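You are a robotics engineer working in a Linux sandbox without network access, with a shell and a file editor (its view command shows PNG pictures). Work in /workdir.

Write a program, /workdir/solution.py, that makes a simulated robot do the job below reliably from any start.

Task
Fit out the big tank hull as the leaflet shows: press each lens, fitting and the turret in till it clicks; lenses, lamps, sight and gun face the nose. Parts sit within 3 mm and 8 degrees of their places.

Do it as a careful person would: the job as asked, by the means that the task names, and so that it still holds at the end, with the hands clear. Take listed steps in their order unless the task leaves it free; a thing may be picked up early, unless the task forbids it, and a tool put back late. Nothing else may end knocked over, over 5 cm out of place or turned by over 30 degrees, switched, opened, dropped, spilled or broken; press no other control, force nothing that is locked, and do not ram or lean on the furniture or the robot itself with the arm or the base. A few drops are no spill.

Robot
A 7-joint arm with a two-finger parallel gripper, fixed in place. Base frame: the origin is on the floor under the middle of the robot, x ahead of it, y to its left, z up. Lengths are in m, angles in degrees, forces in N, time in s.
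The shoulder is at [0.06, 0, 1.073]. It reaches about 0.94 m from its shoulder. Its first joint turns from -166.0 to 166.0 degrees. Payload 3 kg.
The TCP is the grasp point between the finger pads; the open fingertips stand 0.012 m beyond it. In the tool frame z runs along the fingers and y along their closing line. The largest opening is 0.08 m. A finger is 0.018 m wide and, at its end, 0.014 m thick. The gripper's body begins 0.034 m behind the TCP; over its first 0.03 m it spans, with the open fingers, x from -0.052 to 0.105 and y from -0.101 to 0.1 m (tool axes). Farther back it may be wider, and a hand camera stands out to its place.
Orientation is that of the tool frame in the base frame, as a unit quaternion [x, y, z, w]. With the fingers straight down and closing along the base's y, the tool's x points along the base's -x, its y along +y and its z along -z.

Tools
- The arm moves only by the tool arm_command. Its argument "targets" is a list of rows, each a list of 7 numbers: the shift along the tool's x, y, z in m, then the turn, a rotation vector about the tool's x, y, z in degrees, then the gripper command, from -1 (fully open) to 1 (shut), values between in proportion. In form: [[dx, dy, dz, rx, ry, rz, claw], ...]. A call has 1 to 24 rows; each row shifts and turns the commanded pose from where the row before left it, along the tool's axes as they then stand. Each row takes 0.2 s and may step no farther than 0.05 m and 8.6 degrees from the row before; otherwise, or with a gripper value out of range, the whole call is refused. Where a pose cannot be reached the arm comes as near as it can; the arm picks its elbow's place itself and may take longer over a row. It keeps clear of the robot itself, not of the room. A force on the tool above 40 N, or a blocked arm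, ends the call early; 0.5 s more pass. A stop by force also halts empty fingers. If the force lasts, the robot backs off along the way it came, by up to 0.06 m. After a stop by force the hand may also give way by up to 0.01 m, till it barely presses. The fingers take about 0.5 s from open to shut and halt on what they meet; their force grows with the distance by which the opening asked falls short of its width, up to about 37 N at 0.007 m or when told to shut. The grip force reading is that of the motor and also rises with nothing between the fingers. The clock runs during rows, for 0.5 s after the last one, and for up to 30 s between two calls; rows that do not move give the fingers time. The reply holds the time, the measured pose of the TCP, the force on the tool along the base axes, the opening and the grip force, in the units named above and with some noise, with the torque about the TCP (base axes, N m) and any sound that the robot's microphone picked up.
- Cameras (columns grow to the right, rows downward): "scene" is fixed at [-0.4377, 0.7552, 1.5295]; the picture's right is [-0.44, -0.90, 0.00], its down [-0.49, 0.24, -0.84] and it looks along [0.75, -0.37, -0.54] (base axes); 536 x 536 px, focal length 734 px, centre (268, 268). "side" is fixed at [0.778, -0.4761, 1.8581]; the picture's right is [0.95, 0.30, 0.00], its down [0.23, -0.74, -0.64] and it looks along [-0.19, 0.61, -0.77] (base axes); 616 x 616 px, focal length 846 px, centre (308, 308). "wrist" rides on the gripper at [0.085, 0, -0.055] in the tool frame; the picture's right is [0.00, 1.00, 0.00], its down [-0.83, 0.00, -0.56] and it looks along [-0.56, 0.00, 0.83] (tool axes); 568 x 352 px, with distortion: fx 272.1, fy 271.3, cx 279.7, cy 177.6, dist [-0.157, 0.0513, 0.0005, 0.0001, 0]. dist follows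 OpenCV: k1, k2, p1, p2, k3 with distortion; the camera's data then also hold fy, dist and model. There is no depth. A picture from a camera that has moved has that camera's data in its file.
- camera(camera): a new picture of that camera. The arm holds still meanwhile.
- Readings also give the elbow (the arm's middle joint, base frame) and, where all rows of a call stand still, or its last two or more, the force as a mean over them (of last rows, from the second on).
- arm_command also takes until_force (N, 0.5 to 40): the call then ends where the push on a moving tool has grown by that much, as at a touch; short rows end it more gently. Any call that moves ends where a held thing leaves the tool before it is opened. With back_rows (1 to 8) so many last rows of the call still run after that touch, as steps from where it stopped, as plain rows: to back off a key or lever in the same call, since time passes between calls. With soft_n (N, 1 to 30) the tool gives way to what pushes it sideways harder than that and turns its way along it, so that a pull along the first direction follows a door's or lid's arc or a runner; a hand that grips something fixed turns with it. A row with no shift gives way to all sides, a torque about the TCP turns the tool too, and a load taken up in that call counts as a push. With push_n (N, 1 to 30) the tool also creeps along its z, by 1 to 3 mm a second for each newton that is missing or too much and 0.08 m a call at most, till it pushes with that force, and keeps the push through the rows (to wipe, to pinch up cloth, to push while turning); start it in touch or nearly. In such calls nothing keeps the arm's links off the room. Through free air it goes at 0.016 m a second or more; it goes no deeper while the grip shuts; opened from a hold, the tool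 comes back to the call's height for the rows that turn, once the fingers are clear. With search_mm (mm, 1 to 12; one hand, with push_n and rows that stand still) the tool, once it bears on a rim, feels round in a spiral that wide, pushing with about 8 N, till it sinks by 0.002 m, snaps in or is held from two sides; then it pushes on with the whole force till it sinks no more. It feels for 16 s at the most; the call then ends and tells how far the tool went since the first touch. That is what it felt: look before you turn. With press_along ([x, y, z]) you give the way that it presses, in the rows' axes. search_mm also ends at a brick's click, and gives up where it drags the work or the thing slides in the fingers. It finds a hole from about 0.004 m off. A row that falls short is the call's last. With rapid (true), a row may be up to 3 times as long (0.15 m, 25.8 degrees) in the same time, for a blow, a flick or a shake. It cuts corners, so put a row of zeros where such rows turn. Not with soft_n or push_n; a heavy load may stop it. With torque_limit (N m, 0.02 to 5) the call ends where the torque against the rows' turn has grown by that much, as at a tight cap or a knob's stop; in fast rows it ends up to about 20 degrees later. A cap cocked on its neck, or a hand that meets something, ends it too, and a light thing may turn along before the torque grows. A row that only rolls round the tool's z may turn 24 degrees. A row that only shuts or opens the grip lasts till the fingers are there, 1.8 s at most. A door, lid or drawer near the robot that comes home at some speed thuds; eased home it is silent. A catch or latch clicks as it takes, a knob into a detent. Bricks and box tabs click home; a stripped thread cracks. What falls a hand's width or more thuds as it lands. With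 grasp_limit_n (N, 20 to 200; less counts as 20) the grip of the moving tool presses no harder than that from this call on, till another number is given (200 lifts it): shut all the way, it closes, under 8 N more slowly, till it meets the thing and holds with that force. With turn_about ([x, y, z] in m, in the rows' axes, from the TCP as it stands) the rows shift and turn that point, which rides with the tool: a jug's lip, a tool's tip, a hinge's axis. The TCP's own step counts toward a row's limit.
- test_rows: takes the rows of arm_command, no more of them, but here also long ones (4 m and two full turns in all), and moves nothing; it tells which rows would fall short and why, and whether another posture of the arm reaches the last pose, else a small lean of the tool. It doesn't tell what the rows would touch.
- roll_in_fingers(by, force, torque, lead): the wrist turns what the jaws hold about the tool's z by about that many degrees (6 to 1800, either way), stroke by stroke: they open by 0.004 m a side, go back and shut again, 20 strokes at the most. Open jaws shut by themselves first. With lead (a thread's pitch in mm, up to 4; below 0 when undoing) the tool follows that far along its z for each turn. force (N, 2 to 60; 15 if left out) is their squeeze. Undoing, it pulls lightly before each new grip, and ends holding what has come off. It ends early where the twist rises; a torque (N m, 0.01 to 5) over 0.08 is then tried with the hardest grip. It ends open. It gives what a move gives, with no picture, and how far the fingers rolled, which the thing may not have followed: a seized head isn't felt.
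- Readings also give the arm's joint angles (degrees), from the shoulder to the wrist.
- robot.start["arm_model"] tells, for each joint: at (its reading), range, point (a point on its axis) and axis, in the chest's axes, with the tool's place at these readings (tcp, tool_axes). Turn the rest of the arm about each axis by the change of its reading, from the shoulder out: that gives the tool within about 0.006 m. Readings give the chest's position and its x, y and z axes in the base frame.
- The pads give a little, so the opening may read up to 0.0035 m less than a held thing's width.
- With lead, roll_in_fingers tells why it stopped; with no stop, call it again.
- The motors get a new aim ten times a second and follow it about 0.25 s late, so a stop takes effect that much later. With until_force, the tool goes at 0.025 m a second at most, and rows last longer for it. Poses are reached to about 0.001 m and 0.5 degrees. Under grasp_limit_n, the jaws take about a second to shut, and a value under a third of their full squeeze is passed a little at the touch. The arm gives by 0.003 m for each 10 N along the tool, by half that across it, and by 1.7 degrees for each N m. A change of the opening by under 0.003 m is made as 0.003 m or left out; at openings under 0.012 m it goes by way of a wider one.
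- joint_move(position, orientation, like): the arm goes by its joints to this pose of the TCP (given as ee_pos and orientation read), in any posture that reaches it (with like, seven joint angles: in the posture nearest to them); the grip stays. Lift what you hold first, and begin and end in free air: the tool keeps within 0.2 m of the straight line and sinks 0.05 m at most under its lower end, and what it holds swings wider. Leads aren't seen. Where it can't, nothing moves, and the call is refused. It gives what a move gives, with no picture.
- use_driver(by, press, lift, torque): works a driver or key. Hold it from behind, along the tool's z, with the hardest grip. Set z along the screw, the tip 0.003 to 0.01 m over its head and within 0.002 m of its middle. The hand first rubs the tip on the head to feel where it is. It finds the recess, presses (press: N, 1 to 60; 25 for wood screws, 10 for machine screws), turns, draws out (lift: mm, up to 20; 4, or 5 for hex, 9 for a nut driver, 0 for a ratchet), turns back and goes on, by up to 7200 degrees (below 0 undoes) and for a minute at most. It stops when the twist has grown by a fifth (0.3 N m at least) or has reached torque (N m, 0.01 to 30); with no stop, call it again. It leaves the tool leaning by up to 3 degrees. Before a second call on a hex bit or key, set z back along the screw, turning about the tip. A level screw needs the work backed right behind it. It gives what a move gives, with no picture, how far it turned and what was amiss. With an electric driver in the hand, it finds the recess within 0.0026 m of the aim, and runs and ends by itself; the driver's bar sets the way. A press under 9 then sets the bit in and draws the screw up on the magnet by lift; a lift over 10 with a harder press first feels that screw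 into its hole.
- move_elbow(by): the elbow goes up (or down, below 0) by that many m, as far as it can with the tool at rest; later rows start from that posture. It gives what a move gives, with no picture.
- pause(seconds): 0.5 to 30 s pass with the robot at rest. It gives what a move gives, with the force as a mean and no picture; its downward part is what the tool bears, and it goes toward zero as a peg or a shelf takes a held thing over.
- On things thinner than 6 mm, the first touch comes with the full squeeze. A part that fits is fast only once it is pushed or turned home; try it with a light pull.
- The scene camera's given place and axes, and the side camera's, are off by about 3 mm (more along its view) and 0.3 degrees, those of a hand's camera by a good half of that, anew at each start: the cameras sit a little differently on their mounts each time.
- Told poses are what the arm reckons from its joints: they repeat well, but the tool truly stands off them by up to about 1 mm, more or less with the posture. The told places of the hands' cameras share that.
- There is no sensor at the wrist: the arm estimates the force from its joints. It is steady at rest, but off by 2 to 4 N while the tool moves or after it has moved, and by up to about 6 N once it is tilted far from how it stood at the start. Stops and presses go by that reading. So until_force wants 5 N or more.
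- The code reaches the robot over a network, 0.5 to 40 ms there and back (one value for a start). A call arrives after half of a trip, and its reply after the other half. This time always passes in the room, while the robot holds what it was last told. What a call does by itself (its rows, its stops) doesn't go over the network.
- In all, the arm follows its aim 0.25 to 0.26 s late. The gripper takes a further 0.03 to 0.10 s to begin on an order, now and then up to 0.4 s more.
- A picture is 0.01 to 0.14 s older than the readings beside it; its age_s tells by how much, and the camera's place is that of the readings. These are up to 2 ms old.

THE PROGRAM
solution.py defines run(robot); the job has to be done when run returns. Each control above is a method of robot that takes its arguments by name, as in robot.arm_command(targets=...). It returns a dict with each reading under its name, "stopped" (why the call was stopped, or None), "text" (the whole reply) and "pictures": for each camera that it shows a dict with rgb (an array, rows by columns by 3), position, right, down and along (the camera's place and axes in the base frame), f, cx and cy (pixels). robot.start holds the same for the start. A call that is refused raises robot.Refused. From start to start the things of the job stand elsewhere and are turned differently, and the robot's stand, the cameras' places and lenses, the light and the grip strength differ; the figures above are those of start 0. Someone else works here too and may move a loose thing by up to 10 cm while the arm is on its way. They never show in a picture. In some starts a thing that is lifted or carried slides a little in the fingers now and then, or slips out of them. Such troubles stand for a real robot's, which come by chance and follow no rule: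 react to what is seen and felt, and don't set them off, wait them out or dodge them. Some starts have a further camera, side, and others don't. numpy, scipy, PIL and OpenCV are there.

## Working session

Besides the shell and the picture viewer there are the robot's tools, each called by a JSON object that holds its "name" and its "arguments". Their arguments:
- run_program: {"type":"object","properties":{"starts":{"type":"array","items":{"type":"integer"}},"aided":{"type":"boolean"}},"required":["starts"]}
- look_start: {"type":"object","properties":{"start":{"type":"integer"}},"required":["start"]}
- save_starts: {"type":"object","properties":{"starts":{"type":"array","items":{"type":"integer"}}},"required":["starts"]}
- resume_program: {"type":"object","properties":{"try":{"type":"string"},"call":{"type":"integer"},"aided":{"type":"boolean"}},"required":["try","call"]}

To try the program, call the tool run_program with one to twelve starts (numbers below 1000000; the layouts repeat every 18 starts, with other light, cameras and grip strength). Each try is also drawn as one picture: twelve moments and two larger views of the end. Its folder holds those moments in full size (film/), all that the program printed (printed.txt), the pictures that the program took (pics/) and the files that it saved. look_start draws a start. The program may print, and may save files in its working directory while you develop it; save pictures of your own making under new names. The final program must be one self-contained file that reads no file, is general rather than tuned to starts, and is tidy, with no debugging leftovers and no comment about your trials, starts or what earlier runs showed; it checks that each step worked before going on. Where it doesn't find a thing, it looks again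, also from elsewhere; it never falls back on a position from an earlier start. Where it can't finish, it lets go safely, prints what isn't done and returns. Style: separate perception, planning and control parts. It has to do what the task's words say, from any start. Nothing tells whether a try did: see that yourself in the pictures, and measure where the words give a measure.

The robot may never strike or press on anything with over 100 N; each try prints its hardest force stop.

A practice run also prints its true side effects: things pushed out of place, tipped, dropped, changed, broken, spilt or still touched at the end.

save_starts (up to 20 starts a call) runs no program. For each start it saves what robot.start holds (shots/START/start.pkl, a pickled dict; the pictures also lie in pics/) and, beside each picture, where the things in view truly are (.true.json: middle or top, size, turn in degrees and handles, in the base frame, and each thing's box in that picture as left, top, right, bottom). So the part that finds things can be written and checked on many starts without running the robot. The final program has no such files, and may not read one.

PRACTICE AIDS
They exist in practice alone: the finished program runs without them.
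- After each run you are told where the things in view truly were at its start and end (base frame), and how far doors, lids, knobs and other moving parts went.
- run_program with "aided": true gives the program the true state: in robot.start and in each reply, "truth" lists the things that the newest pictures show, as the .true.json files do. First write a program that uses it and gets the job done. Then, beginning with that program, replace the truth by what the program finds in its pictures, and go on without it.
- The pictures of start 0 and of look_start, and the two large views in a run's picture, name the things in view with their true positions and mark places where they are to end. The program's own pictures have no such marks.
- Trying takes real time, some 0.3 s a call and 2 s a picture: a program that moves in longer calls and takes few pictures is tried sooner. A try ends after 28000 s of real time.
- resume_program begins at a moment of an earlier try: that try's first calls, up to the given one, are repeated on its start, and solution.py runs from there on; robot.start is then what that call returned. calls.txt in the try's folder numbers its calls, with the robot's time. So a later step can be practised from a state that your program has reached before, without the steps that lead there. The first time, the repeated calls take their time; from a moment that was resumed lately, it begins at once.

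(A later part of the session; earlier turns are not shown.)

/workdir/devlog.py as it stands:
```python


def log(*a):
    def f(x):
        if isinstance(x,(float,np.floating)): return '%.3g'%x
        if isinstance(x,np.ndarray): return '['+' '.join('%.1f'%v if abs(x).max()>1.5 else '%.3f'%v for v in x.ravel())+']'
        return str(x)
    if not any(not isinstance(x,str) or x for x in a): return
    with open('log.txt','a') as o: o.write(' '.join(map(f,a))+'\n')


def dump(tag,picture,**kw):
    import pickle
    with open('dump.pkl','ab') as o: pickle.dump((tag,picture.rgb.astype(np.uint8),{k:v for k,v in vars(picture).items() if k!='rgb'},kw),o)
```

{"name": "run_program", "arguments": {"starts": [128,129,130,131,132,133,134,135,136,137,138,139]}}

```text
start 128: the program ran to its end; ended at 379 s after 390 calls; force stops 0; side effects: none; picture: runs/027_start128/film.png
truly, at the start (base frame, m): big tank hull middle [0.26, 0.603, 0.769], turned 10.0 degrees; foil lens block middle [0.071, 0.523, 0.752], turned 5.0 degrees; foil lens block middle [0.46, 0.489, 0.752], turned 0.0 degrees; model headlamp middle [-0.004, 0.521, 0.753], turned -7.0 degrees; model headlamp middle [0.52, 0.495, 0.753], turned 16.0 degrees; big stowage locker middle [0.069, 0.603, 0.752], turned 4.0 degrees; big stowage locker middle [0.448, 0.558, 0.752], turned 2.0 degrees; engine grille middle [-0.016, 0.601, 0.752], turned -4.0 degrees; engine grille middle [0.449, 0.633, 0.752], turned 10.0 degrees; model fuel drum middle [0.062, 0.688, 0.756], turned 7.0 degrees; model fuel drum middle [0.444, 0.701, 0.756], turned 1.0 degrees; big gun turret middle [0.562, 0.631, 0.767], turned 6.0 degrees; foil gun sight middle [0.585, 0.498, 0.753], turned 1.0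 degrees; round cupola middle [-0.018, 0.686, 0.751], turned 1.0 degrees; blue kitting tray middle [0.024, 0.607, 0.747], turned 1.0 degrees
truly, at the end (base frame, m): big tank hull middle [0.262, 0.601, 0.769], turned 10.0 degrees; foil lens block middle [0.246, 0.54, 0.8], turned 10.0 degrees; foil lens block middle [0.297, 0.549, 0.8], turned 9.0 degrees; model headlamp middle [0.231, 0.509, 0.8], turned 10.0 degrees; model headlamp middle [0.322, 0.525, 0.8], turned 9.0 degrees; big stowage locker middle [0.212, 0.591, 0.801], turned 10.0 degrees; big stowage locker middle [0.311, 0.608, 0.801], turned 10.0 degrees; engine grille middle [0.23, 0.655, 0.8], turned 10.0 degrees; engine grille middle [0.273, 0.662, 0.8], turned 10.0 degrees; model fuel drum middle [0.223, 0.699, 0.797], turned 11.0 degrees; model fuel drum middle [0.264, 0.706, 0.797], turned 9.0 degrees; big gun turret middle [0.272, 0.545, 0.804], turned 10.0 degrees; foil gun sight middle [0.254, 0.58, 0.827], turned 10.0 degrees; round cupola middle [0.272, 0.608, 0.825], turned -49.0 degrees; leaflet middle [0.235, 0.857, 0.883], turned 2.0 degrees; blue kitting tray middle [0.024, 0.607, 0.747], turned 1.0 degrees
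All parts have clicked home.

start 129: the program ran to its end; ended at 346 s after 340 calls; force stops 0; side effects: none; picture: runs/027_start129/film.png
truly, at the start (base frame, m): big tank hull middle [0.609, 0.222, 0.769], turned -47.0 degrees; foil lens block middle [0.364, 0.304, 0.752], turned -40.0 degrees; foil lens block middle [0.663, 0.001, 0.752], turned -43.0 degrees; model headlamp middle [0.31, 0.356, 0.753], turned -52.0 degrees; model headlamp middle [0.711, -0.035, 0.753], turned -27.0 degrees; big stowage locker middle [0.42, 0.361, 0.752], turned -41.0 degrees; big stowage locker middle [0.702, 0.06, 0.752], turned -41.0 degrees; engine grille middle [0.359, 0.42, 0.752], turned -49.0 degrees; engine grille middle [0.753, 0.115, 0.752], turned -33.0 degrees; model fuel drum middle [0.475, 0.425, 0.756], turned -38.0 degrees; model fuel drum middle [0.796, 0.168, 0.756], turned -42.0 degrees; big gun turret middle [0.835, 0.037, 0.767], turned -37.0 degrees; foil gun sight middle [0.762, -0.077, 0.753], turned -42.0 degrees; round cupola middle [0.418, 0.481, 0.751], turned -44.0 degrees; blue kitting tray middle [0.391, 0.396, 0.747], turned -44.0 degrees
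truly, at the end (base frame, m): big tank hull middle [0.609, 0.222, 0.769], turned -47.0 degrees; foil lens block middle [0.549, 0.202, 0.8], turned -47.0 degrees; foil lens block middle [0.585, 0.164, 0.8], turned -47.0 degrees; model headlamp middle [0.515, 0.197, 0.8], turned -47.0 degrees; model headlamp middle [0.578, 0.13, 0.8], turned -47.0 degrees; big stowage locker middle [0.573, 0.258, 0.801], turned -47.0 degrees; big stowage locker middle [0.642, 0.184, 0.801], turned -47.0 degrees; engine grille middle [0.637, 0.278, 0.8], turned -47.0 degrees; engine grille middle [0.667, 0.246, 0.8], turned -47.0 degrees; model fuel drum middle [0.67, 0.308, 0.797], turned -47.0 degrees; model fuel drum middle [0.699, 0.277, 0.797], turned -47.0 degrees; big gun turret middle [0.567, 0.183, 0.804], turned -47.0 degrees; foil gun sight middle [0.587, 0.217, 0.827], turned -47.0 degrees; round cupola middle [0.62, 0.217, 0.825], turned -62.0 degrees; leaflet middle [0.773, 0.438, 0.883], turned -42.0 degrees; blue kitting tray middle [0.779, 0.046, 0.747], turned -37.0 degrees
All parts have clicked home.

start 130: the program ran to its end; ended at 459 s after 391 calls; force stops 0; side effects: none; picture: runs/027_start130/film.png
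truly, at the start (base frame, m): big tank hull middle [0.663, 0.305, 0.769], turned 124.0 degrees; foil lens block middle [0.452, 0.383, 0.752], turned -53.0 degrees; foil lens block middle [0.718, 0.12, 0.752], turned -46.0 degrees; model headlamp middle [0.411, 0.446, 0.753], turned -65.0 degrees; model headlamp middle [0.764, 0.081, 0.753], turned -30.0 degrees; big stowage locker middle [0.519, 0.427, 0.752], turned -54.0 degrees; big stowage locker middle [0.76, 0.177, 0.752], turned -44.0 degrees; engine grille middle [0.472, 0.498, 0.752], turned -62.0 degrees; engine grille middle [0.814, 0.229, 0.752], turned -36.0 degrees; model fuel drum middle [0.587, 0.477, 0.756], turned -51.0 degrees; model fuel drum middle [0.859, 0.28, 0.756], turned -45.0 degrees; big gun turret middle [0.891, 0.147, 0.767], turned -40.0 degrees; foil gun sight middle [0.812, 0.037, 0.753], turned -45.0 degrees; round cupola middle [0.543, 0.544, 0.751], turned -57.0 degrees
truly, at the end (base frame, m): big tank hull middle [0.662, 0.305, 0.769], turned 124.0 degrees; foil lens block middle [0.695, 0.359, 0.8], turned 123.0 degrees; foil lens block middle [0.724, 0.316, 0.8], turned 124.0 degrees; model headlamp middle [0.708, 0.391, 0.8], turned 124.0 degrees; model headlamp middle [0.759, 0.315, 0.8], turned 124.0 degrees; big stowage locker middle [0.635, 0.348, 0.801], turned -57.0 degrees; big stowage locker middle [0.691, 0.265, 0.801], turned -56.0 degrees; engine grille middle [0.601, 0.291, 0.8], turned -56.0 degrees; engine grille middle [0.626, 0.255, 0.8], turned 124.0 degrees; model fuel drum middle [0.564, 0.265, 0.797], turned 124.0 degrees; model fuel drum middle [0.588, 0.231, 0.797], turned -56.0 degrees; big gun turret middle [0.71, 0.338, 0.804], turned 124.0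 degrees; foil gun sight middle [0.684, 0.307, 0.827], turned 124.0 degrees; round cupola middle [0.652, 0.312, 0.825], turned -67.0 degrees; leaflet middle [0.871, 0.485, 0.883], turned -43.0 degrees; blue kitting tray middle [0.836, 0.159, 0.747], turned -40.0 degrees
Setback: the lens was not where it had been
Setback: the grille has slid in the fingers
All parts have clicked home.

start 131: the program ran to its end; ended at 387 s after 382 calls; force stops 0; side effects: none; picture: runs/027_start131/film.png
truly, at the start (base frame, m): big tank hull middle [0.321, 0.624, 0.769], turned 5.0 degrees; foil lens block middle [0.163, 0.49, 0.752], turned 13.0 degrees; foil lens block middle [0.493, 0.509, 0.752], turned -13.0 degrees; model headlamp middle [0.089, 0.478, 0.753], turned 1.0 degrees; model headlamp middle [0.553, 0.502, 0.753], turned 3.0 degrees; big stowage locker middle [0.15, 0.569, 0.752], turned 12.0 degrees; big stowage locker middle [0.496, 0.579, 0.752], turned -11.0 degrees; engine grille middle [0.066, 0.555, 0.752], turned 4.0 degrees; engine grille middle [0.513, 0.653, 0.752], turned -3.0 degrees; model fuel drum middle [0.131, 0.652, 0.756], turned 15.0 degrees; model fuel drum middle [0.523, 0.72, 0.756], turned -12.0 degrees; big gun turret middle [0.623, 0.627, 0.767], turned -7.0 degrees; foil gun sight middle [0.617, 0.491, 0.753], turned -12.0 degrees; round cupola middle [0.052, 0.639, 0.751], turned 9.0 degrees; blue kitting tray middle [0.104, 0.567, 0.747], turned 9.0 degrees; leaflet middle [0.297, 0.865, 0.883], turned 2.0 degrees
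truly, at the end (base frame, m): big tank hull middle [0.321, 0.622, 0.769], turned 5.0 degrees; foil lens block middle [0.3, 0.562, 0.8], turned 5.0 degrees; foil lens block middle [0.352, 0.566, 0.8], turned 4.0 degrees; model headlamp middle [0.282, 0.532, 0.8], turned 5.0 degrees; model headlamp middle [0.374, 0.54, 0.8], turned 5.0 degrees; big stowage locker middle [0.271, 0.616, 0.801], turned 5.0 degrees; big stowage locker middle [0.371, 0.624, 0.801], turned 5.0 degrees; engine grille middle [0.294, 0.678, 0.8], turned 5.0 degrees; engine grille middle [0.338, 0.682, 0.8], turned 5.0 degrees; model fuel drum middle [0.291, 0.723, 0.797], turned 5.0 degrees; model fuel drum middle [0.333, 0.726, 0.797], turned 5.0 degrees; big gun turret middle [0.326, 0.565, 0.804], turned 5.0 degrees; foil gun sight middle [0.312, 0.602, 0.827], turned 5.0 degrees; round cupola middle [0.331, 0.627, 0.825], turned -37.0 degrees; leaflet middle [0.297, 0.865, 0.883], turned 2.0 degrees; blue kitting tray middle [0.104, 0.567, 0.747], turned 9.0 degrees
Setback: the drum has slid in the fingers
All parts have clicked home.

start 132: the program ran to its end; ended at 342 s after 340 calls; force stops 0; side effects: none; picture: runs/027_start132/film.png
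truly, at the start (base frame, m): big tank hull middle [0.635, -0.21, 0.769], turned -79.0 degrees; foil lens block middle [0.591, 0.0, 0.752], turned -80.0 degrees; foil lens block middle [0.522, -0.38, 0.752], turned -97.0 degrees; model headlamp middle [0.583, 0.075, 0.753], turned -92.0 degrees; model headlamp middle [0.521, -0.44, 0.753], turned -81.0 degrees; big stowage locker middle [0.67, 0.009, 0.752], turned -81.0 degrees; big stowage locker middle [0.592, -0.376, 0.752], turned -95.0 degrees; engine grille middle [0.662, 0.093, 0.752], turned -89.0 degrees; engine grille middle [0.667, -0.384, 0.752], turned -87.0 degrees; model fuel drum middle [0.754, 0.022, 0.756], turned -78.0 degrees; model fuel drum middle [0.735, -0.387, 0.756], turned -96.0 degrees; big gun turret middle [0.653, -0.496, 0.767], turned -91.0 degrees; foil gun sight middle [0.518, -0.505, 0.753], turned -96.0 degrees; round cupola middle [0.746, 0.102, 0.751], turned -84.0 degrees
truly, at the end (base frame, m): big tank hull middle [0.635, -0.21, 0.769], turned -79.0 degrees; foil lens block middle [0.573, -0.195, 0.8], turned -80.0 degrees; foil lens block middle [0.583, -0.246, 0.8], turned -80.0 degrees; model headlamp middle [0.542, -0.181, 0.8], turned -79.0 degrees; model headlamp middle [0.559, -0.271, 0.8], turned -80.0 degrees; big stowage locker middle [0.624, -0.161, 0.801], turned -79.0 degrees; big stowage locker middle [0.642, -0.26, 0.801], turned -79.0 degrees; engine grille middle [0.688, -0.178, 0.8], turned -79.0 degrees; engine grille middle [0.696, -0.221, 0.8], turned -79.0 degrees; model fuel drum middle [0.733, -0.17, 0.797], turned 101.0 degrees; model fuel drum middle [0.74, -0.212, 0.797], turned -80.0 degrees; big gun turret middle [0.578, -0.221, 0.804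], turned -79.0 degrees; foil gun sight middle [0.614, -0.203, 0.827], turned -80.0 degrees; round cupola middle [0.642, -0.22, 0.825], turned -123.0 degrees; blue kitting tray middle [0.626, -0.446, 0.747], turned -91.0 degrees; leaflet middle [0.921, -0.186, 0.883], turned -90.0 degrees
All parts have clicked home.

start 133: the program ran to its end; ended at 366 s after 357 calls; force stops 0; side effects: none; picture: runs/027_start133/film.png
truly, at the start (base frame, m): big tank hull middle [0.654, 0.384, 0.769], turned -51.0 degrees; foil lens block middle [0.454, 0.45, 0.752], turned -24.0 degrees; foil lens block middle [0.718, 0.153, 0.752], turned -52.0 degrees; model headlamp middle [0.388, 0.485, 0.753], turned -36.0 degrees; model headlamp middle [0.76, 0.109, 0.753], turned -36.0 degrees; big stowage locker middle [0.492, 0.52, 0.752], turned -25.0 degrees; big stowage locker middle [0.765, 0.205, 0.752], turned -50.0 degrees; engine grille middle [0.417, 0.56, 0.752], turned -33.0 degrees; engine grille middle [0.825, 0.251, 0.752], turned -42.0 degrees; model fuel drum middle [0.527, 0.598, 0.756], turned -22.0 degrees; model fuel drum middle [0.875, 0.297, 0.756], turned -51.0 degrees; big gun turret middle [0.893, 0.162, 0.767], turned -46.0 degrees; foil gun sight middle [0.803, 0.061, 0.753], turned -51.0 degrees; round cupola middle [0.457, 0.635, 0.751], turned -28.0 degrees
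truly, at the end (base frame, m): big tank hull middle [0.653, 0.383, 0.769], turned -50.0 degrees; foil lens block middle [0.591, 0.366, 0.8], turned -51.0 degrees; foil lens block middle [0.624, 0.326, 0.8], turned -51.0 degrees; model headlamp middle [0.557, 0.364, 0.8], turned -51.0 degrees; model headlamp middle [0.616, 0.293, 0.8], turned -51.0 degrees; big stowage locker middle [0.619, 0.421, 0.801], turned -50.0 degrees; big stowage locker middle [0.683, 0.343, 0.801], turned -51.0 degrees; engine grille middle [0.683, 0.437, 0.8], turned -51.0 degrees; engine grille middle [0.711, 0.403, 0.8], turned -51.0 degrees; model fuel drum middle [0.719, 0.465, 0.797], turned -50.0 degrees; model fuel drum middle [0.745, 0.433, 0.797], turned -50.0 degrees; big gun turret middle [0.608, 0.347, 0.804], turned -51.0 degrees; foil gun sight middle [0.63, 0.379, 0.827], turned -51.0 degrees; round cupola middle [0.663, 0.377, 0.825], turned -33.0 degrees; leaflet middle [0.824, 0.545, 0.883], turned -47.0 degrees; blue kitting tray middle [0.455, 0.546, 0.747], turned -28.0 degrees
All parts have clicked home.

start 134: the program ran to its end; ended at 334 s after 333 calls; force stops 0; side effects: none; picture: runs/027_start134/film.png
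truly, at the start (base frame, m): big tank hull middle [0.505, 0.32, 0.769], turned -50.0 degrees; foil lens block middle [0.275, 0.4, 0.752], turned -56.0 degrees; foil lens block middle [0.567, 0.146, 0.752], turned -61.0 degrees; model headlamp middle [0.238, 0.465, 0.753], turned -68.0 degrees; model headlamp middle [0.601, 0.097, 0.753], turned -45.0 degrees; big stowage locker middle [0.345, 0.441, 0.752], turned -57.0 degrees; big stowage locker middle [0.622, 0.19, 0.752], turned -59.0 degrees; engine grille middle [0.302, 0.514, 0.752], turned -65.0 degrees; engine grille middle [0.688, 0.226, 0.752], turned -51.0 degrees; model fuel drum middle [0.416, 0.488, 0.756], turned -54.0 degrees; model fuel drum middle [0.744, 0.264, 0.756], turned -60.0 degrees; big gun turret middle [0.741, 0.127, 0.767], turned -55.0 degrees; foil gun sight middle [0.636, 0.042, 0.753], turned -60.0 degrees; round cupola middle [0.375, 0.557, 0.751], turned -60.0 degrees; blue kitting tray middle [0.69, 0.153, 0.747], turned -55.0 degrees
truly, at the end (base frame, m): big tank hull middle [0.505, 0.32, 0.769], turned -50.0 degrees; foil lens block middle [0.444, 0.303, 0.8], turned -49.0 degrees; foil lens block middle [0.477, 0.263, 0.8], turned -49.0 degrees; model headlamp middle [0.41, 0.3, 0.8], turned -50.0 degrees; model headlamp middle [0.469, 0.229, 0.8], turned -50.0 degrees; big stowage locker middle [0.471, 0.357, 0.801], turned -50.0 degrees; big stowage locker middle [0.536, 0.28, 0.801], turned -50.0 degrees; engine grille middle [0.535, 0.374, 0.8], turned -50.0 degrees; engine grille middle [0.564, 0.341, 0.8], turned -50.0 degrees; model fuel drum middle [0.57, 0.402, 0.797], turned -50.0 degrees; model fuel drum middle [0.597, 0.37, 0.797], turned -50.0 degrees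; big gun turret middle [0.461, 0.283, 0.804], turned -49.0 degrees; foil gun sight middle [0.483, 0.316, 0.827], turned -50.0 degrees; round cupola middle [0.516, 0.315, 0.825], turned -70.0 degrees; blue kitting tray middle [0.326, 0.482, 0.747], turned -60.0 degrees; leaflet middle [0.719, 0.5, 0.883], turned -42.0 degrees
All parts have clicked home.

start 135: the program ran to its end; ended at 1430 s after 780 calls; force stops 0; side effects: none; picture: runs/027_start135/film.png
truly, at the start (base frame, m): big tank hull middle [0.288, 0.658, 0.769], turned 11.0 degrees; foil lens block middle [0.096, 0.577, 0.752], turned 5.0 degrees; foil lens block middle [0.439, 0.546, 0.752], turned -12.0 degrees; model headlamp middle [0.021, 0.576, 0.753], turned -7.0 degrees; model headlamp middle [0.499, 0.54, 0.753], turned 4.0 degrees; big stowage locker middle [0.094, 0.657, 0.752], turned 4.0 degrees; big stowage locker middle [0.441, 0.616, 0.752], turned -10.0 degrees; engine grille middle [0.009, 0.656, 0.752], turned -4.0 degrees; engine grille middle [0.457, 0.69, 0.752], turned -2.0 degrees; model fuel drum middle [0.087, 0.742, 0.756], turned 7.0 degrees; model fuel drum middle [0.465, 0.757, 0.756], turned -11.0 degrees; big gun turret middle [0.567, 0.665, 0.767], turned -6.0 degrees; foil gun sight middle [0.563, 0.53, 0.753], turned -11.0 degrees; round cupola middle [0.007, 0.741, 0.751], turned 1.0 degrees; blue kitting tray middle [0.049, 0.662, 0.747], turned 1.0 degrees
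truly, at the end (base frame, m): big tank hull middle [0.287, 0.656, 0.769], turned 11.0 degrees; foil lens block middle [0.273, 0.594, 0.8], turned 12.0 degrees; foil lens block middle [0.478, 0.577, 0.752], turned 72.0 degrees; model headlamp middle [0.258, 0.563, 0.8], turned 11.0 degrees; model headlamp middle [0.349, 0.58, 0.8], turned 12.0 degrees; big stowage locker middle [0.238, 0.644, 0.801], turned 11.0 degrees; big stowage locker middle [0.337, 0.663, 0.801], turned 11.0 degrees; engine grille middle [0.254, 0.709, 0.8], turned 11.0 degrees; engine grille middle [0.298, 0.717, 0.8], turned 11.0 degrees; model fuel drum middle [0.247, 0.753, 0.797], turned 11.0 degrees; model fuel drum middle [0.288, 0.761, 0.797], turned 10.0 degrees; big gun turret middle [0.298, 0.599, 0.804], turned 11.0 degrees; foil gun sight middle [0.28, 0.635, 0.827], turned 11.0 degrees; round cupola middle [0.297, 0.662, 0.825], turned -39.0 degrees; blue kitting tray middle [0.514, 0.644, 0.747], turned -6.0 degrees; leaflet middle [0.293, 0.904, 0.883], turned 0.0 degrees
Setback: no loose lens was found
Setback: the grille needs another grasp
Setback: no grasp suits the lens
Setback: no grasp suits the lens
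Setback: no grasp suits the lens
Setback: no grasp suits the lens
Setback: no grasp suits the lens
Setback: no grasp suits the lens
Setback: no grasp suits the lens
Setback: no grasp suits the lens
Setback: no grasp suits the lens
Setback: no grasp suits the lens
Setback: no grasp suits the lens
Setback: no grasp suits the lens
Not fitted: lens

start 136: the program ran to its end; ended at 505 s after 428 calls; force stops 0; side effects: none; picture: runs/027_start136/film.png
truly, at the start (base frame, m): big tank hull middle [0.669, 0.305, 0.769], turned 149.0 degrees; foil lens block middle [0.463, 0.387, 0.752], turned -35.0 degrees; foil lens block middle [0.7, 0.066, 0.752], turned -51.0 degrees; model headlamp middle [0.405, 0.434, 0.753], turned -47.0 degrees; model headlamp middle [0.742, 0.023, 0.753], turned -35.0 degrees; big stowage locker middle [0.513, 0.449, 0.752], turned -36.0 degrees; big stowage locker middle [0.746, 0.119, 0.752], turned -49.0 degrees; engine grille middle [0.447, 0.503, 0.752], turned -44.0 degrees; engine grille middle [0.804, 0.166, 0.752], turned -41.0 degrees; model fuel drum middle [0.563, 0.519, 0.756], turned -33.0 degrees; model fuel drum middle [0.854, 0.213, 0.756], turned -50.0 degrees; big gun turret middle [0.874, 0.078, 0.767], turned -45.0 degrees; foil gun sight middle [0.786, -0.025, 0.753], turned -50.0 degrees; round cupola middle [0.501, 0.569, 0.751], turned -39.0 degrees; blue kitting tray middle [0.481, 0.481, 0.747], turned -39.0 degrees
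truly, at the end (base frame, m): big tank hull middle [0.669, 0.305, 0.769], turned 149.0 degrees; foil lens block middle [0.677, 0.368, 0.8], turned 148.0 degrees; foil lens block middle [0.721, 0.341, 0.8], turned 148.0 degrees; model headlamp middle [0.674, 0.403, 0.8], turned 149.0 degrees; model headlamp middle [0.753, 0.355, 0.8], turned 149.0 degrees; big stowage locker middle [0.627, 0.333, 0.801], turned -31.0 degrees; big stowage locker middle [0.713, 0.281, 0.801], turned -31.0 degrees; engine grille middle [0.62, 0.267, 0.8], turned -31.0 degrees; engine grille middle [0.657, 0.244, 0.8], turned -31.0 degrees; model fuel drum middle [0.597, 0.228, 0.797], turned -31.0 degrees; model fuel drum middle [0.633, 0.206, 0.797], turned -31.0 degrees; big gun turret middle [0.699, 0.355, 0.804], turned 149.0 degrees; foil gun sight middle [0.688, 0.316, 0.827], turned 150.0 degrees; round cupola middle [0.657, 0.307, 0.825], turned -77.0 degrees; leaflet middle [0.826, 0.472, 0.883], turned -45.0 degrees; blue kitting tray middle [0.82, 0.094, 0.747], turned -45.0 degrees
Setback: the grille has slid in the fingers
Setback: the turret has moved in the fingers
All parts have clicked home.

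start 137: the program ran to its end; ended at 423 s after 393 calls; force stops 0; side effects: none; picture: runs/027_start137/film.png
truly, at the start (base frame, m): big tank hull middle [0.674, 0.337, 0.769], turned -44.0 degrees; foil lens block middle [0.491, 0.422, 0.752], turned -45.0 degrees; foil lens block middle [0.723, 0.161, 0.752], turned -45.0 degrees; model headlamp middle [0.441, 0.478, 0.753], turned -57.0 degrees; model headlamp middle [0.77, 0.123, 0.753], turned -29.0 degrees; big stowage locker middle [0.551, 0.475, 0.752], turned -46.0 degrees; big stowage locker middle [0.763, 0.219, 0.752], turned -43.0 degrees; engine grille middle [0.494, 0.538, 0.752], turned -54.0 degrees; engine grille middle [0.816, 0.272, 0.752], turned -35.0 degrees; model fuel drum middle [0.611, 0.535, 0.756], turned -43.0 degrees; model fuel drum middle [0.86, 0.324, 0.756], turned -44.0 degrees; big gun turret middle [0.895, 0.192, 0.767], turned -39.0 degrees; foil gun sight middle [0.819, 0.08, 0.753], turned -44.0 degrees; round cupola middle [0.558, 0.595, 0.751], turned -49.0 degrees; blue kitting tray middle [0.525, 0.512, 0.747], turned -49.0 degrees
truly, at the end (base frame, m): big tank hull middle [0.671, 0.336, 0.769], turned -44.0 degrees; foil lens block middle [0.612, 0.312, 0.8], turned -45.0 degrees; foil lens block middle [0.65, 0.276, 0.8], turned -44.0 degrees; model headlamp middle [0.578, 0.306, 0.8], turned -44.0 degrees; model headlamp middle [0.644, 0.242, 0.8], turned -44.0 degrees; big stowage locker middle [0.634, 0.37, 0.801], turned -44.0 degrees; big stowage locker middle [0.706, 0.3, 0.801], turned -45.0 degrees; engine grille middle [0.696, 0.393, 0.8], turned -44.0 degrees; engine grille middle [0.727, 0.362, 0.8], turned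 136.0 degrees; model fuel drum middle [0.728, 0.425, 0.797], turned -44.0 degrees; model fuel drum middle [0.758, 0.395, 0.797], turned -44.0 degrees; big gun turret middle [0.631, 0.294, 0.804], turned -44.0 degrees; foil gun sight middle [0.65, 0.329, 0.827], turned -43.0 degrees; round cupola middle [0.682, 0.332, 0.825], turned -49.0 degrees; blue kitting tray middle [0.525, 0.512, 0.747], turned -49.0 degrees; blue kitting tray middle [0.839, 0.202, 0.747], turned -39.0 degrees
Setback: the lens was not where it had been
All parts have clicked home.

start 138: the program ran to its end; ended at 631 s after 516 calls; force stops 0; side effects: none; picture: runs/027_start138/film.png
truly, at the start (base frame, m): big tank hull middle [0.612, 0.403, 0.769], turned -61.0 degrees; foil lens block middle [0.399, 0.435, 0.752], turned -33.0 degrees; foil lens block middle [0.65, 0.179, 0.752], turned -53.0 degrees; model headlamp middle [0.339, 0.48, 0.753], turned -45.0 degrees; model headlamp middle [0.691, 0.135, 0.753], turned -37.0 degrees; big stowage locker middle [0.447, 0.499, 0.752], turned -34.0 degrees; big stowage locker middle [0.697, 0.231, 0.752], turned -51.0 degrees; engine grille middle [0.379, 0.55, 0.752], turned -42.0 degrees; engine grille middle [0.757, 0.277, 0.752], turned -43.0 degrees; model fuel drum middle [0.494, 0.57, 0.756], turned -31.0 degrees; model fuel drum middle [0.808, 0.322, 0.756], turned -52.0 degrees; big gun turret middle [0.825, 0.186, 0.767], turned -47.0 degrees; foil gun sight middle [0.734, 0.086, 0.753], turned -52.0 degrees; round cupola middle [0.43, 0.618, 0.751], turned -37.0 degrees
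truly, at the end (base frame, m): big tank hull middle [0.612, 0.403, 0.769], turned -61.0 degrees; foil lens block middle [0.548, 0.398, 0.8], turned -61.0 degrees; foil lens block middle [0.574, 0.352, 0.8], turned -61.0 degrees; model headlamp middle [0.514, 0.401, 0.8], turned -60.0 degrees; model headlamp middle [0.559, 0.321, 0.8], turned -61.0 degrees; big stowage locker middle [0.585, 0.446, 0.801], turned -60.0 degrees; big stowage locker middle [0.635, 0.358, 0.801], turned -60.0 degrees; engine grille middle [0.652, 0.451, 0.8], turned -61.0 degrees; engine grille middle [0.673, 0.412, 0.8], turned -61.0 degrees; model fuel drum middle [0.691, 0.472, 0.797], turned 119.0 degrees; model fuel drum middle [0.712, 0.435, 0.797], turned -61.0 degrees; big gun turret middle [0.562, 0.375, 0.796], turned -61.0 degrees; foil gun sight middle [0.734, 0.086, 0.753], turned -52.0 degrees; round cupola middle [0.43, 0.618, 0.751], turned -37.0 degrees; blue kitting tray middle [0.414, 0.53, 0.747], turned -37.0 degrees; leaflet middle [0.796, 0.554, 0.883], turned -45.0 degrees
Setback: a move was stopped: stopped in row 5: the held thing left the tool; the commanded pose is now the measured one
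Setback: no loose turret was found
Setback: no loose turret was found
Not fitted: turret, cupola, sight

start 139: the program ran to its end; ended at 425 s after 381 calls; force stops 0; side effects: none; picture: runs/027_start139/film.png
truly, at the start (base frame, m): big tank hull middle [0.636, 0.348, 0.769], turned 124.0 degrees; foil lens block middle [0.406, 0.448, 0.752], turned -57.0 degrees; foil lens block middle [0.698, 0.172, 0.752], turned -66.0 degrees; model headlamp middle [0.37, 0.513, 0.753], turned -69.0 degrees; model headlamp middle [0.728, 0.12, 0.753], turned -50.0 degrees; big stowage locker middle [0.476, 0.487, 0.752], turned -58.0 degrees; big stowage locker middle [0.756, 0.211, 0.752], turned -64.0 degrees; engine grille middle [0.435, 0.561, 0.752], turned -66.0 degrees; engine grille middle [0.825, 0.242, 0.752], turned -56.0 degrees; model fuel drum middle [0.548, 0.533, 0.756], turned -55.0 degrees; model fuel drum middle [0.884, 0.275, 0.756], turned -65.0 degrees; big gun turret middle [0.87, 0.139, 0.767], turned -60.0 degrees; foil gun sight middle [0.758, 0.062, 0.753], turned -65.0 degrees; round cupola middle [0.509, 0.603, 0.751], turned -61.0 degrees; blue kitting tray middle [0.458, 0.529, 0.747], turned -61.0 degrees
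truly, at the end (base frame, m): big tank hull middle [0.636, 0.349, 0.769], turned 124.0 degrees; foil lens block middle [0.669, 0.403, 0.8], turned 124.0 degrees; foil lens block middle [0.698, 0.36, 0.8], turned 125.0 degrees; model headlamp middle [0.681, 0.435, 0.8], turned 125.0 degrees; model headlamp middle [0.733, 0.359, 0.8], turned 124.0 degrees; big stowage locker middle [0.609, 0.391, 0.801], turned -56.0 degrees; big stowage locker middle [0.665, 0.308, 0.801], turned -56.0 degrees; engine grille middle [0.575, 0.334, 0.8], turned -56.0 degrees; engine grille middle [0.6, 0.298, 0.8], turned -56.0 degrees; model fuel drum middle [0.539, 0.308, 0.797], turned -56.0 degrees; model fuel drum middle [0.562, 0.273, 0.797], turned 124.0 degrees; big gun turret middle [0.683, 0.381, 0.804], turned 124.0 degrees; foil gun sight middle [0.658, 0.35, 0.827], turned 124.0 degrees; round cupola middle [0.626, 0.355, 0.825], turned -88.0 degrees; leaflet middle [0.826, 0.543, 0.883], turned -45.0 degrees; blue kitting tray middle [0.821, 0.168, 0.747], turned -60.0 degrees
Setback: the drum has slid in the fingers
All parts have clicked home.
```

```bash
cd /workdir; ls; wc -l src/*.py; cat final.sh build.sh; ls runs/027_start135 runs/027_start138; cat runs/027_start135/printed.txt; cat runs/027_start138/printed.txt
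```

```text
Z.npy
__pycache__
a1.py
a2.py
a3.py
a4.py
a4a.txt
a4b.txt
a5.py
a6.py
ba.py
build.sh
c1.py
c2.py
c3.py
cal4.pkl
cal6_3.pkl
cal6_6.pkl
dev.py
devlog.py
dl.py
ds.py
err.py
f1.py
final.sh
final_027.py
h1.py
h2.py
h3.py
h_drop.py
h_slip.py
hz.py
l1.py
layouts.pkl
lib.py
log.txt
m1.py
o1.py
p1.py
pfit.py
pics
pstat.py
rp.py
runs
shots
slides.py
solution.py
src
src_019
src_020
src_023
src_024
start0
summ.py
t1.py
t10.py
t11.py
t12.py
t2.py
t3.py
t4.py
t4.txt
t5.py
t6.py
t7.py
t8.py
t8a.txt
t8b.txt
t9.py
v
x1.py
x2.py
x3.py
x4.py
x5.py
x6.py
x7.py
x8.py
x9.py
xlib.py
    81 src/10_geometry.py
   248 src/20_edges.py
   113 src/25_colours.py
   280 src/30_kit.py
   500 src/40_find.py
   433 src/50_plan.py
   114 src/60_arm.py
   375 src/70_job.py
  2144 total
#!/bin/bash
# tidy build: no logging
cd /workdir; cat src/*.py | grep -v '^\s*\(log\|dump\)(' | python -c "
import sys,re
s=sys.stdin.read()
s=re.sub(r'\n+(# =====)',r'\n\n\n\1',s)
sys.stdout.write(s)" > solution.py; python -m py_compile solution.py; grep -n 'log(\|dump(' solution.py | grep -v 'np.log('
#!/bin/bash
cd /workdir; cat src/*.py devlog.py > lib.py; cat lib.py "$@" > solution.py
runs/027_start135:
calls.txt
film
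film.png
pics
printed.txt
solution.py

runs/027_start138:
calls.txt
film
film.png
pics
printed.txt
solution.py
Setback: no loose lens was found
Setback: the grille needs another grasp
Setback: no grasp suits the lens
Setback: no grasp suits the lens
Setback: no grasp suits the lens
Setback: no grasp suits the lens
Setback: no grasp suits the lens
Setback: no grasp suits the lens
Setback: no grasp suits the lens
Setback: no grasp suits the lens
Setback: no grasp suits the lens
Setback: no grasp suits the lens
Setback: no grasp suits the lens
Setback: no grasp suits the lens
Not fitted: lens
Setback: a move was stopped: stopped in row 5: the held thing left the tool; the commanded pose is now the measured one
Setback: no loose turret was found
Setback: no loose turret was found
Not fitted: turret, cupola, sight
```

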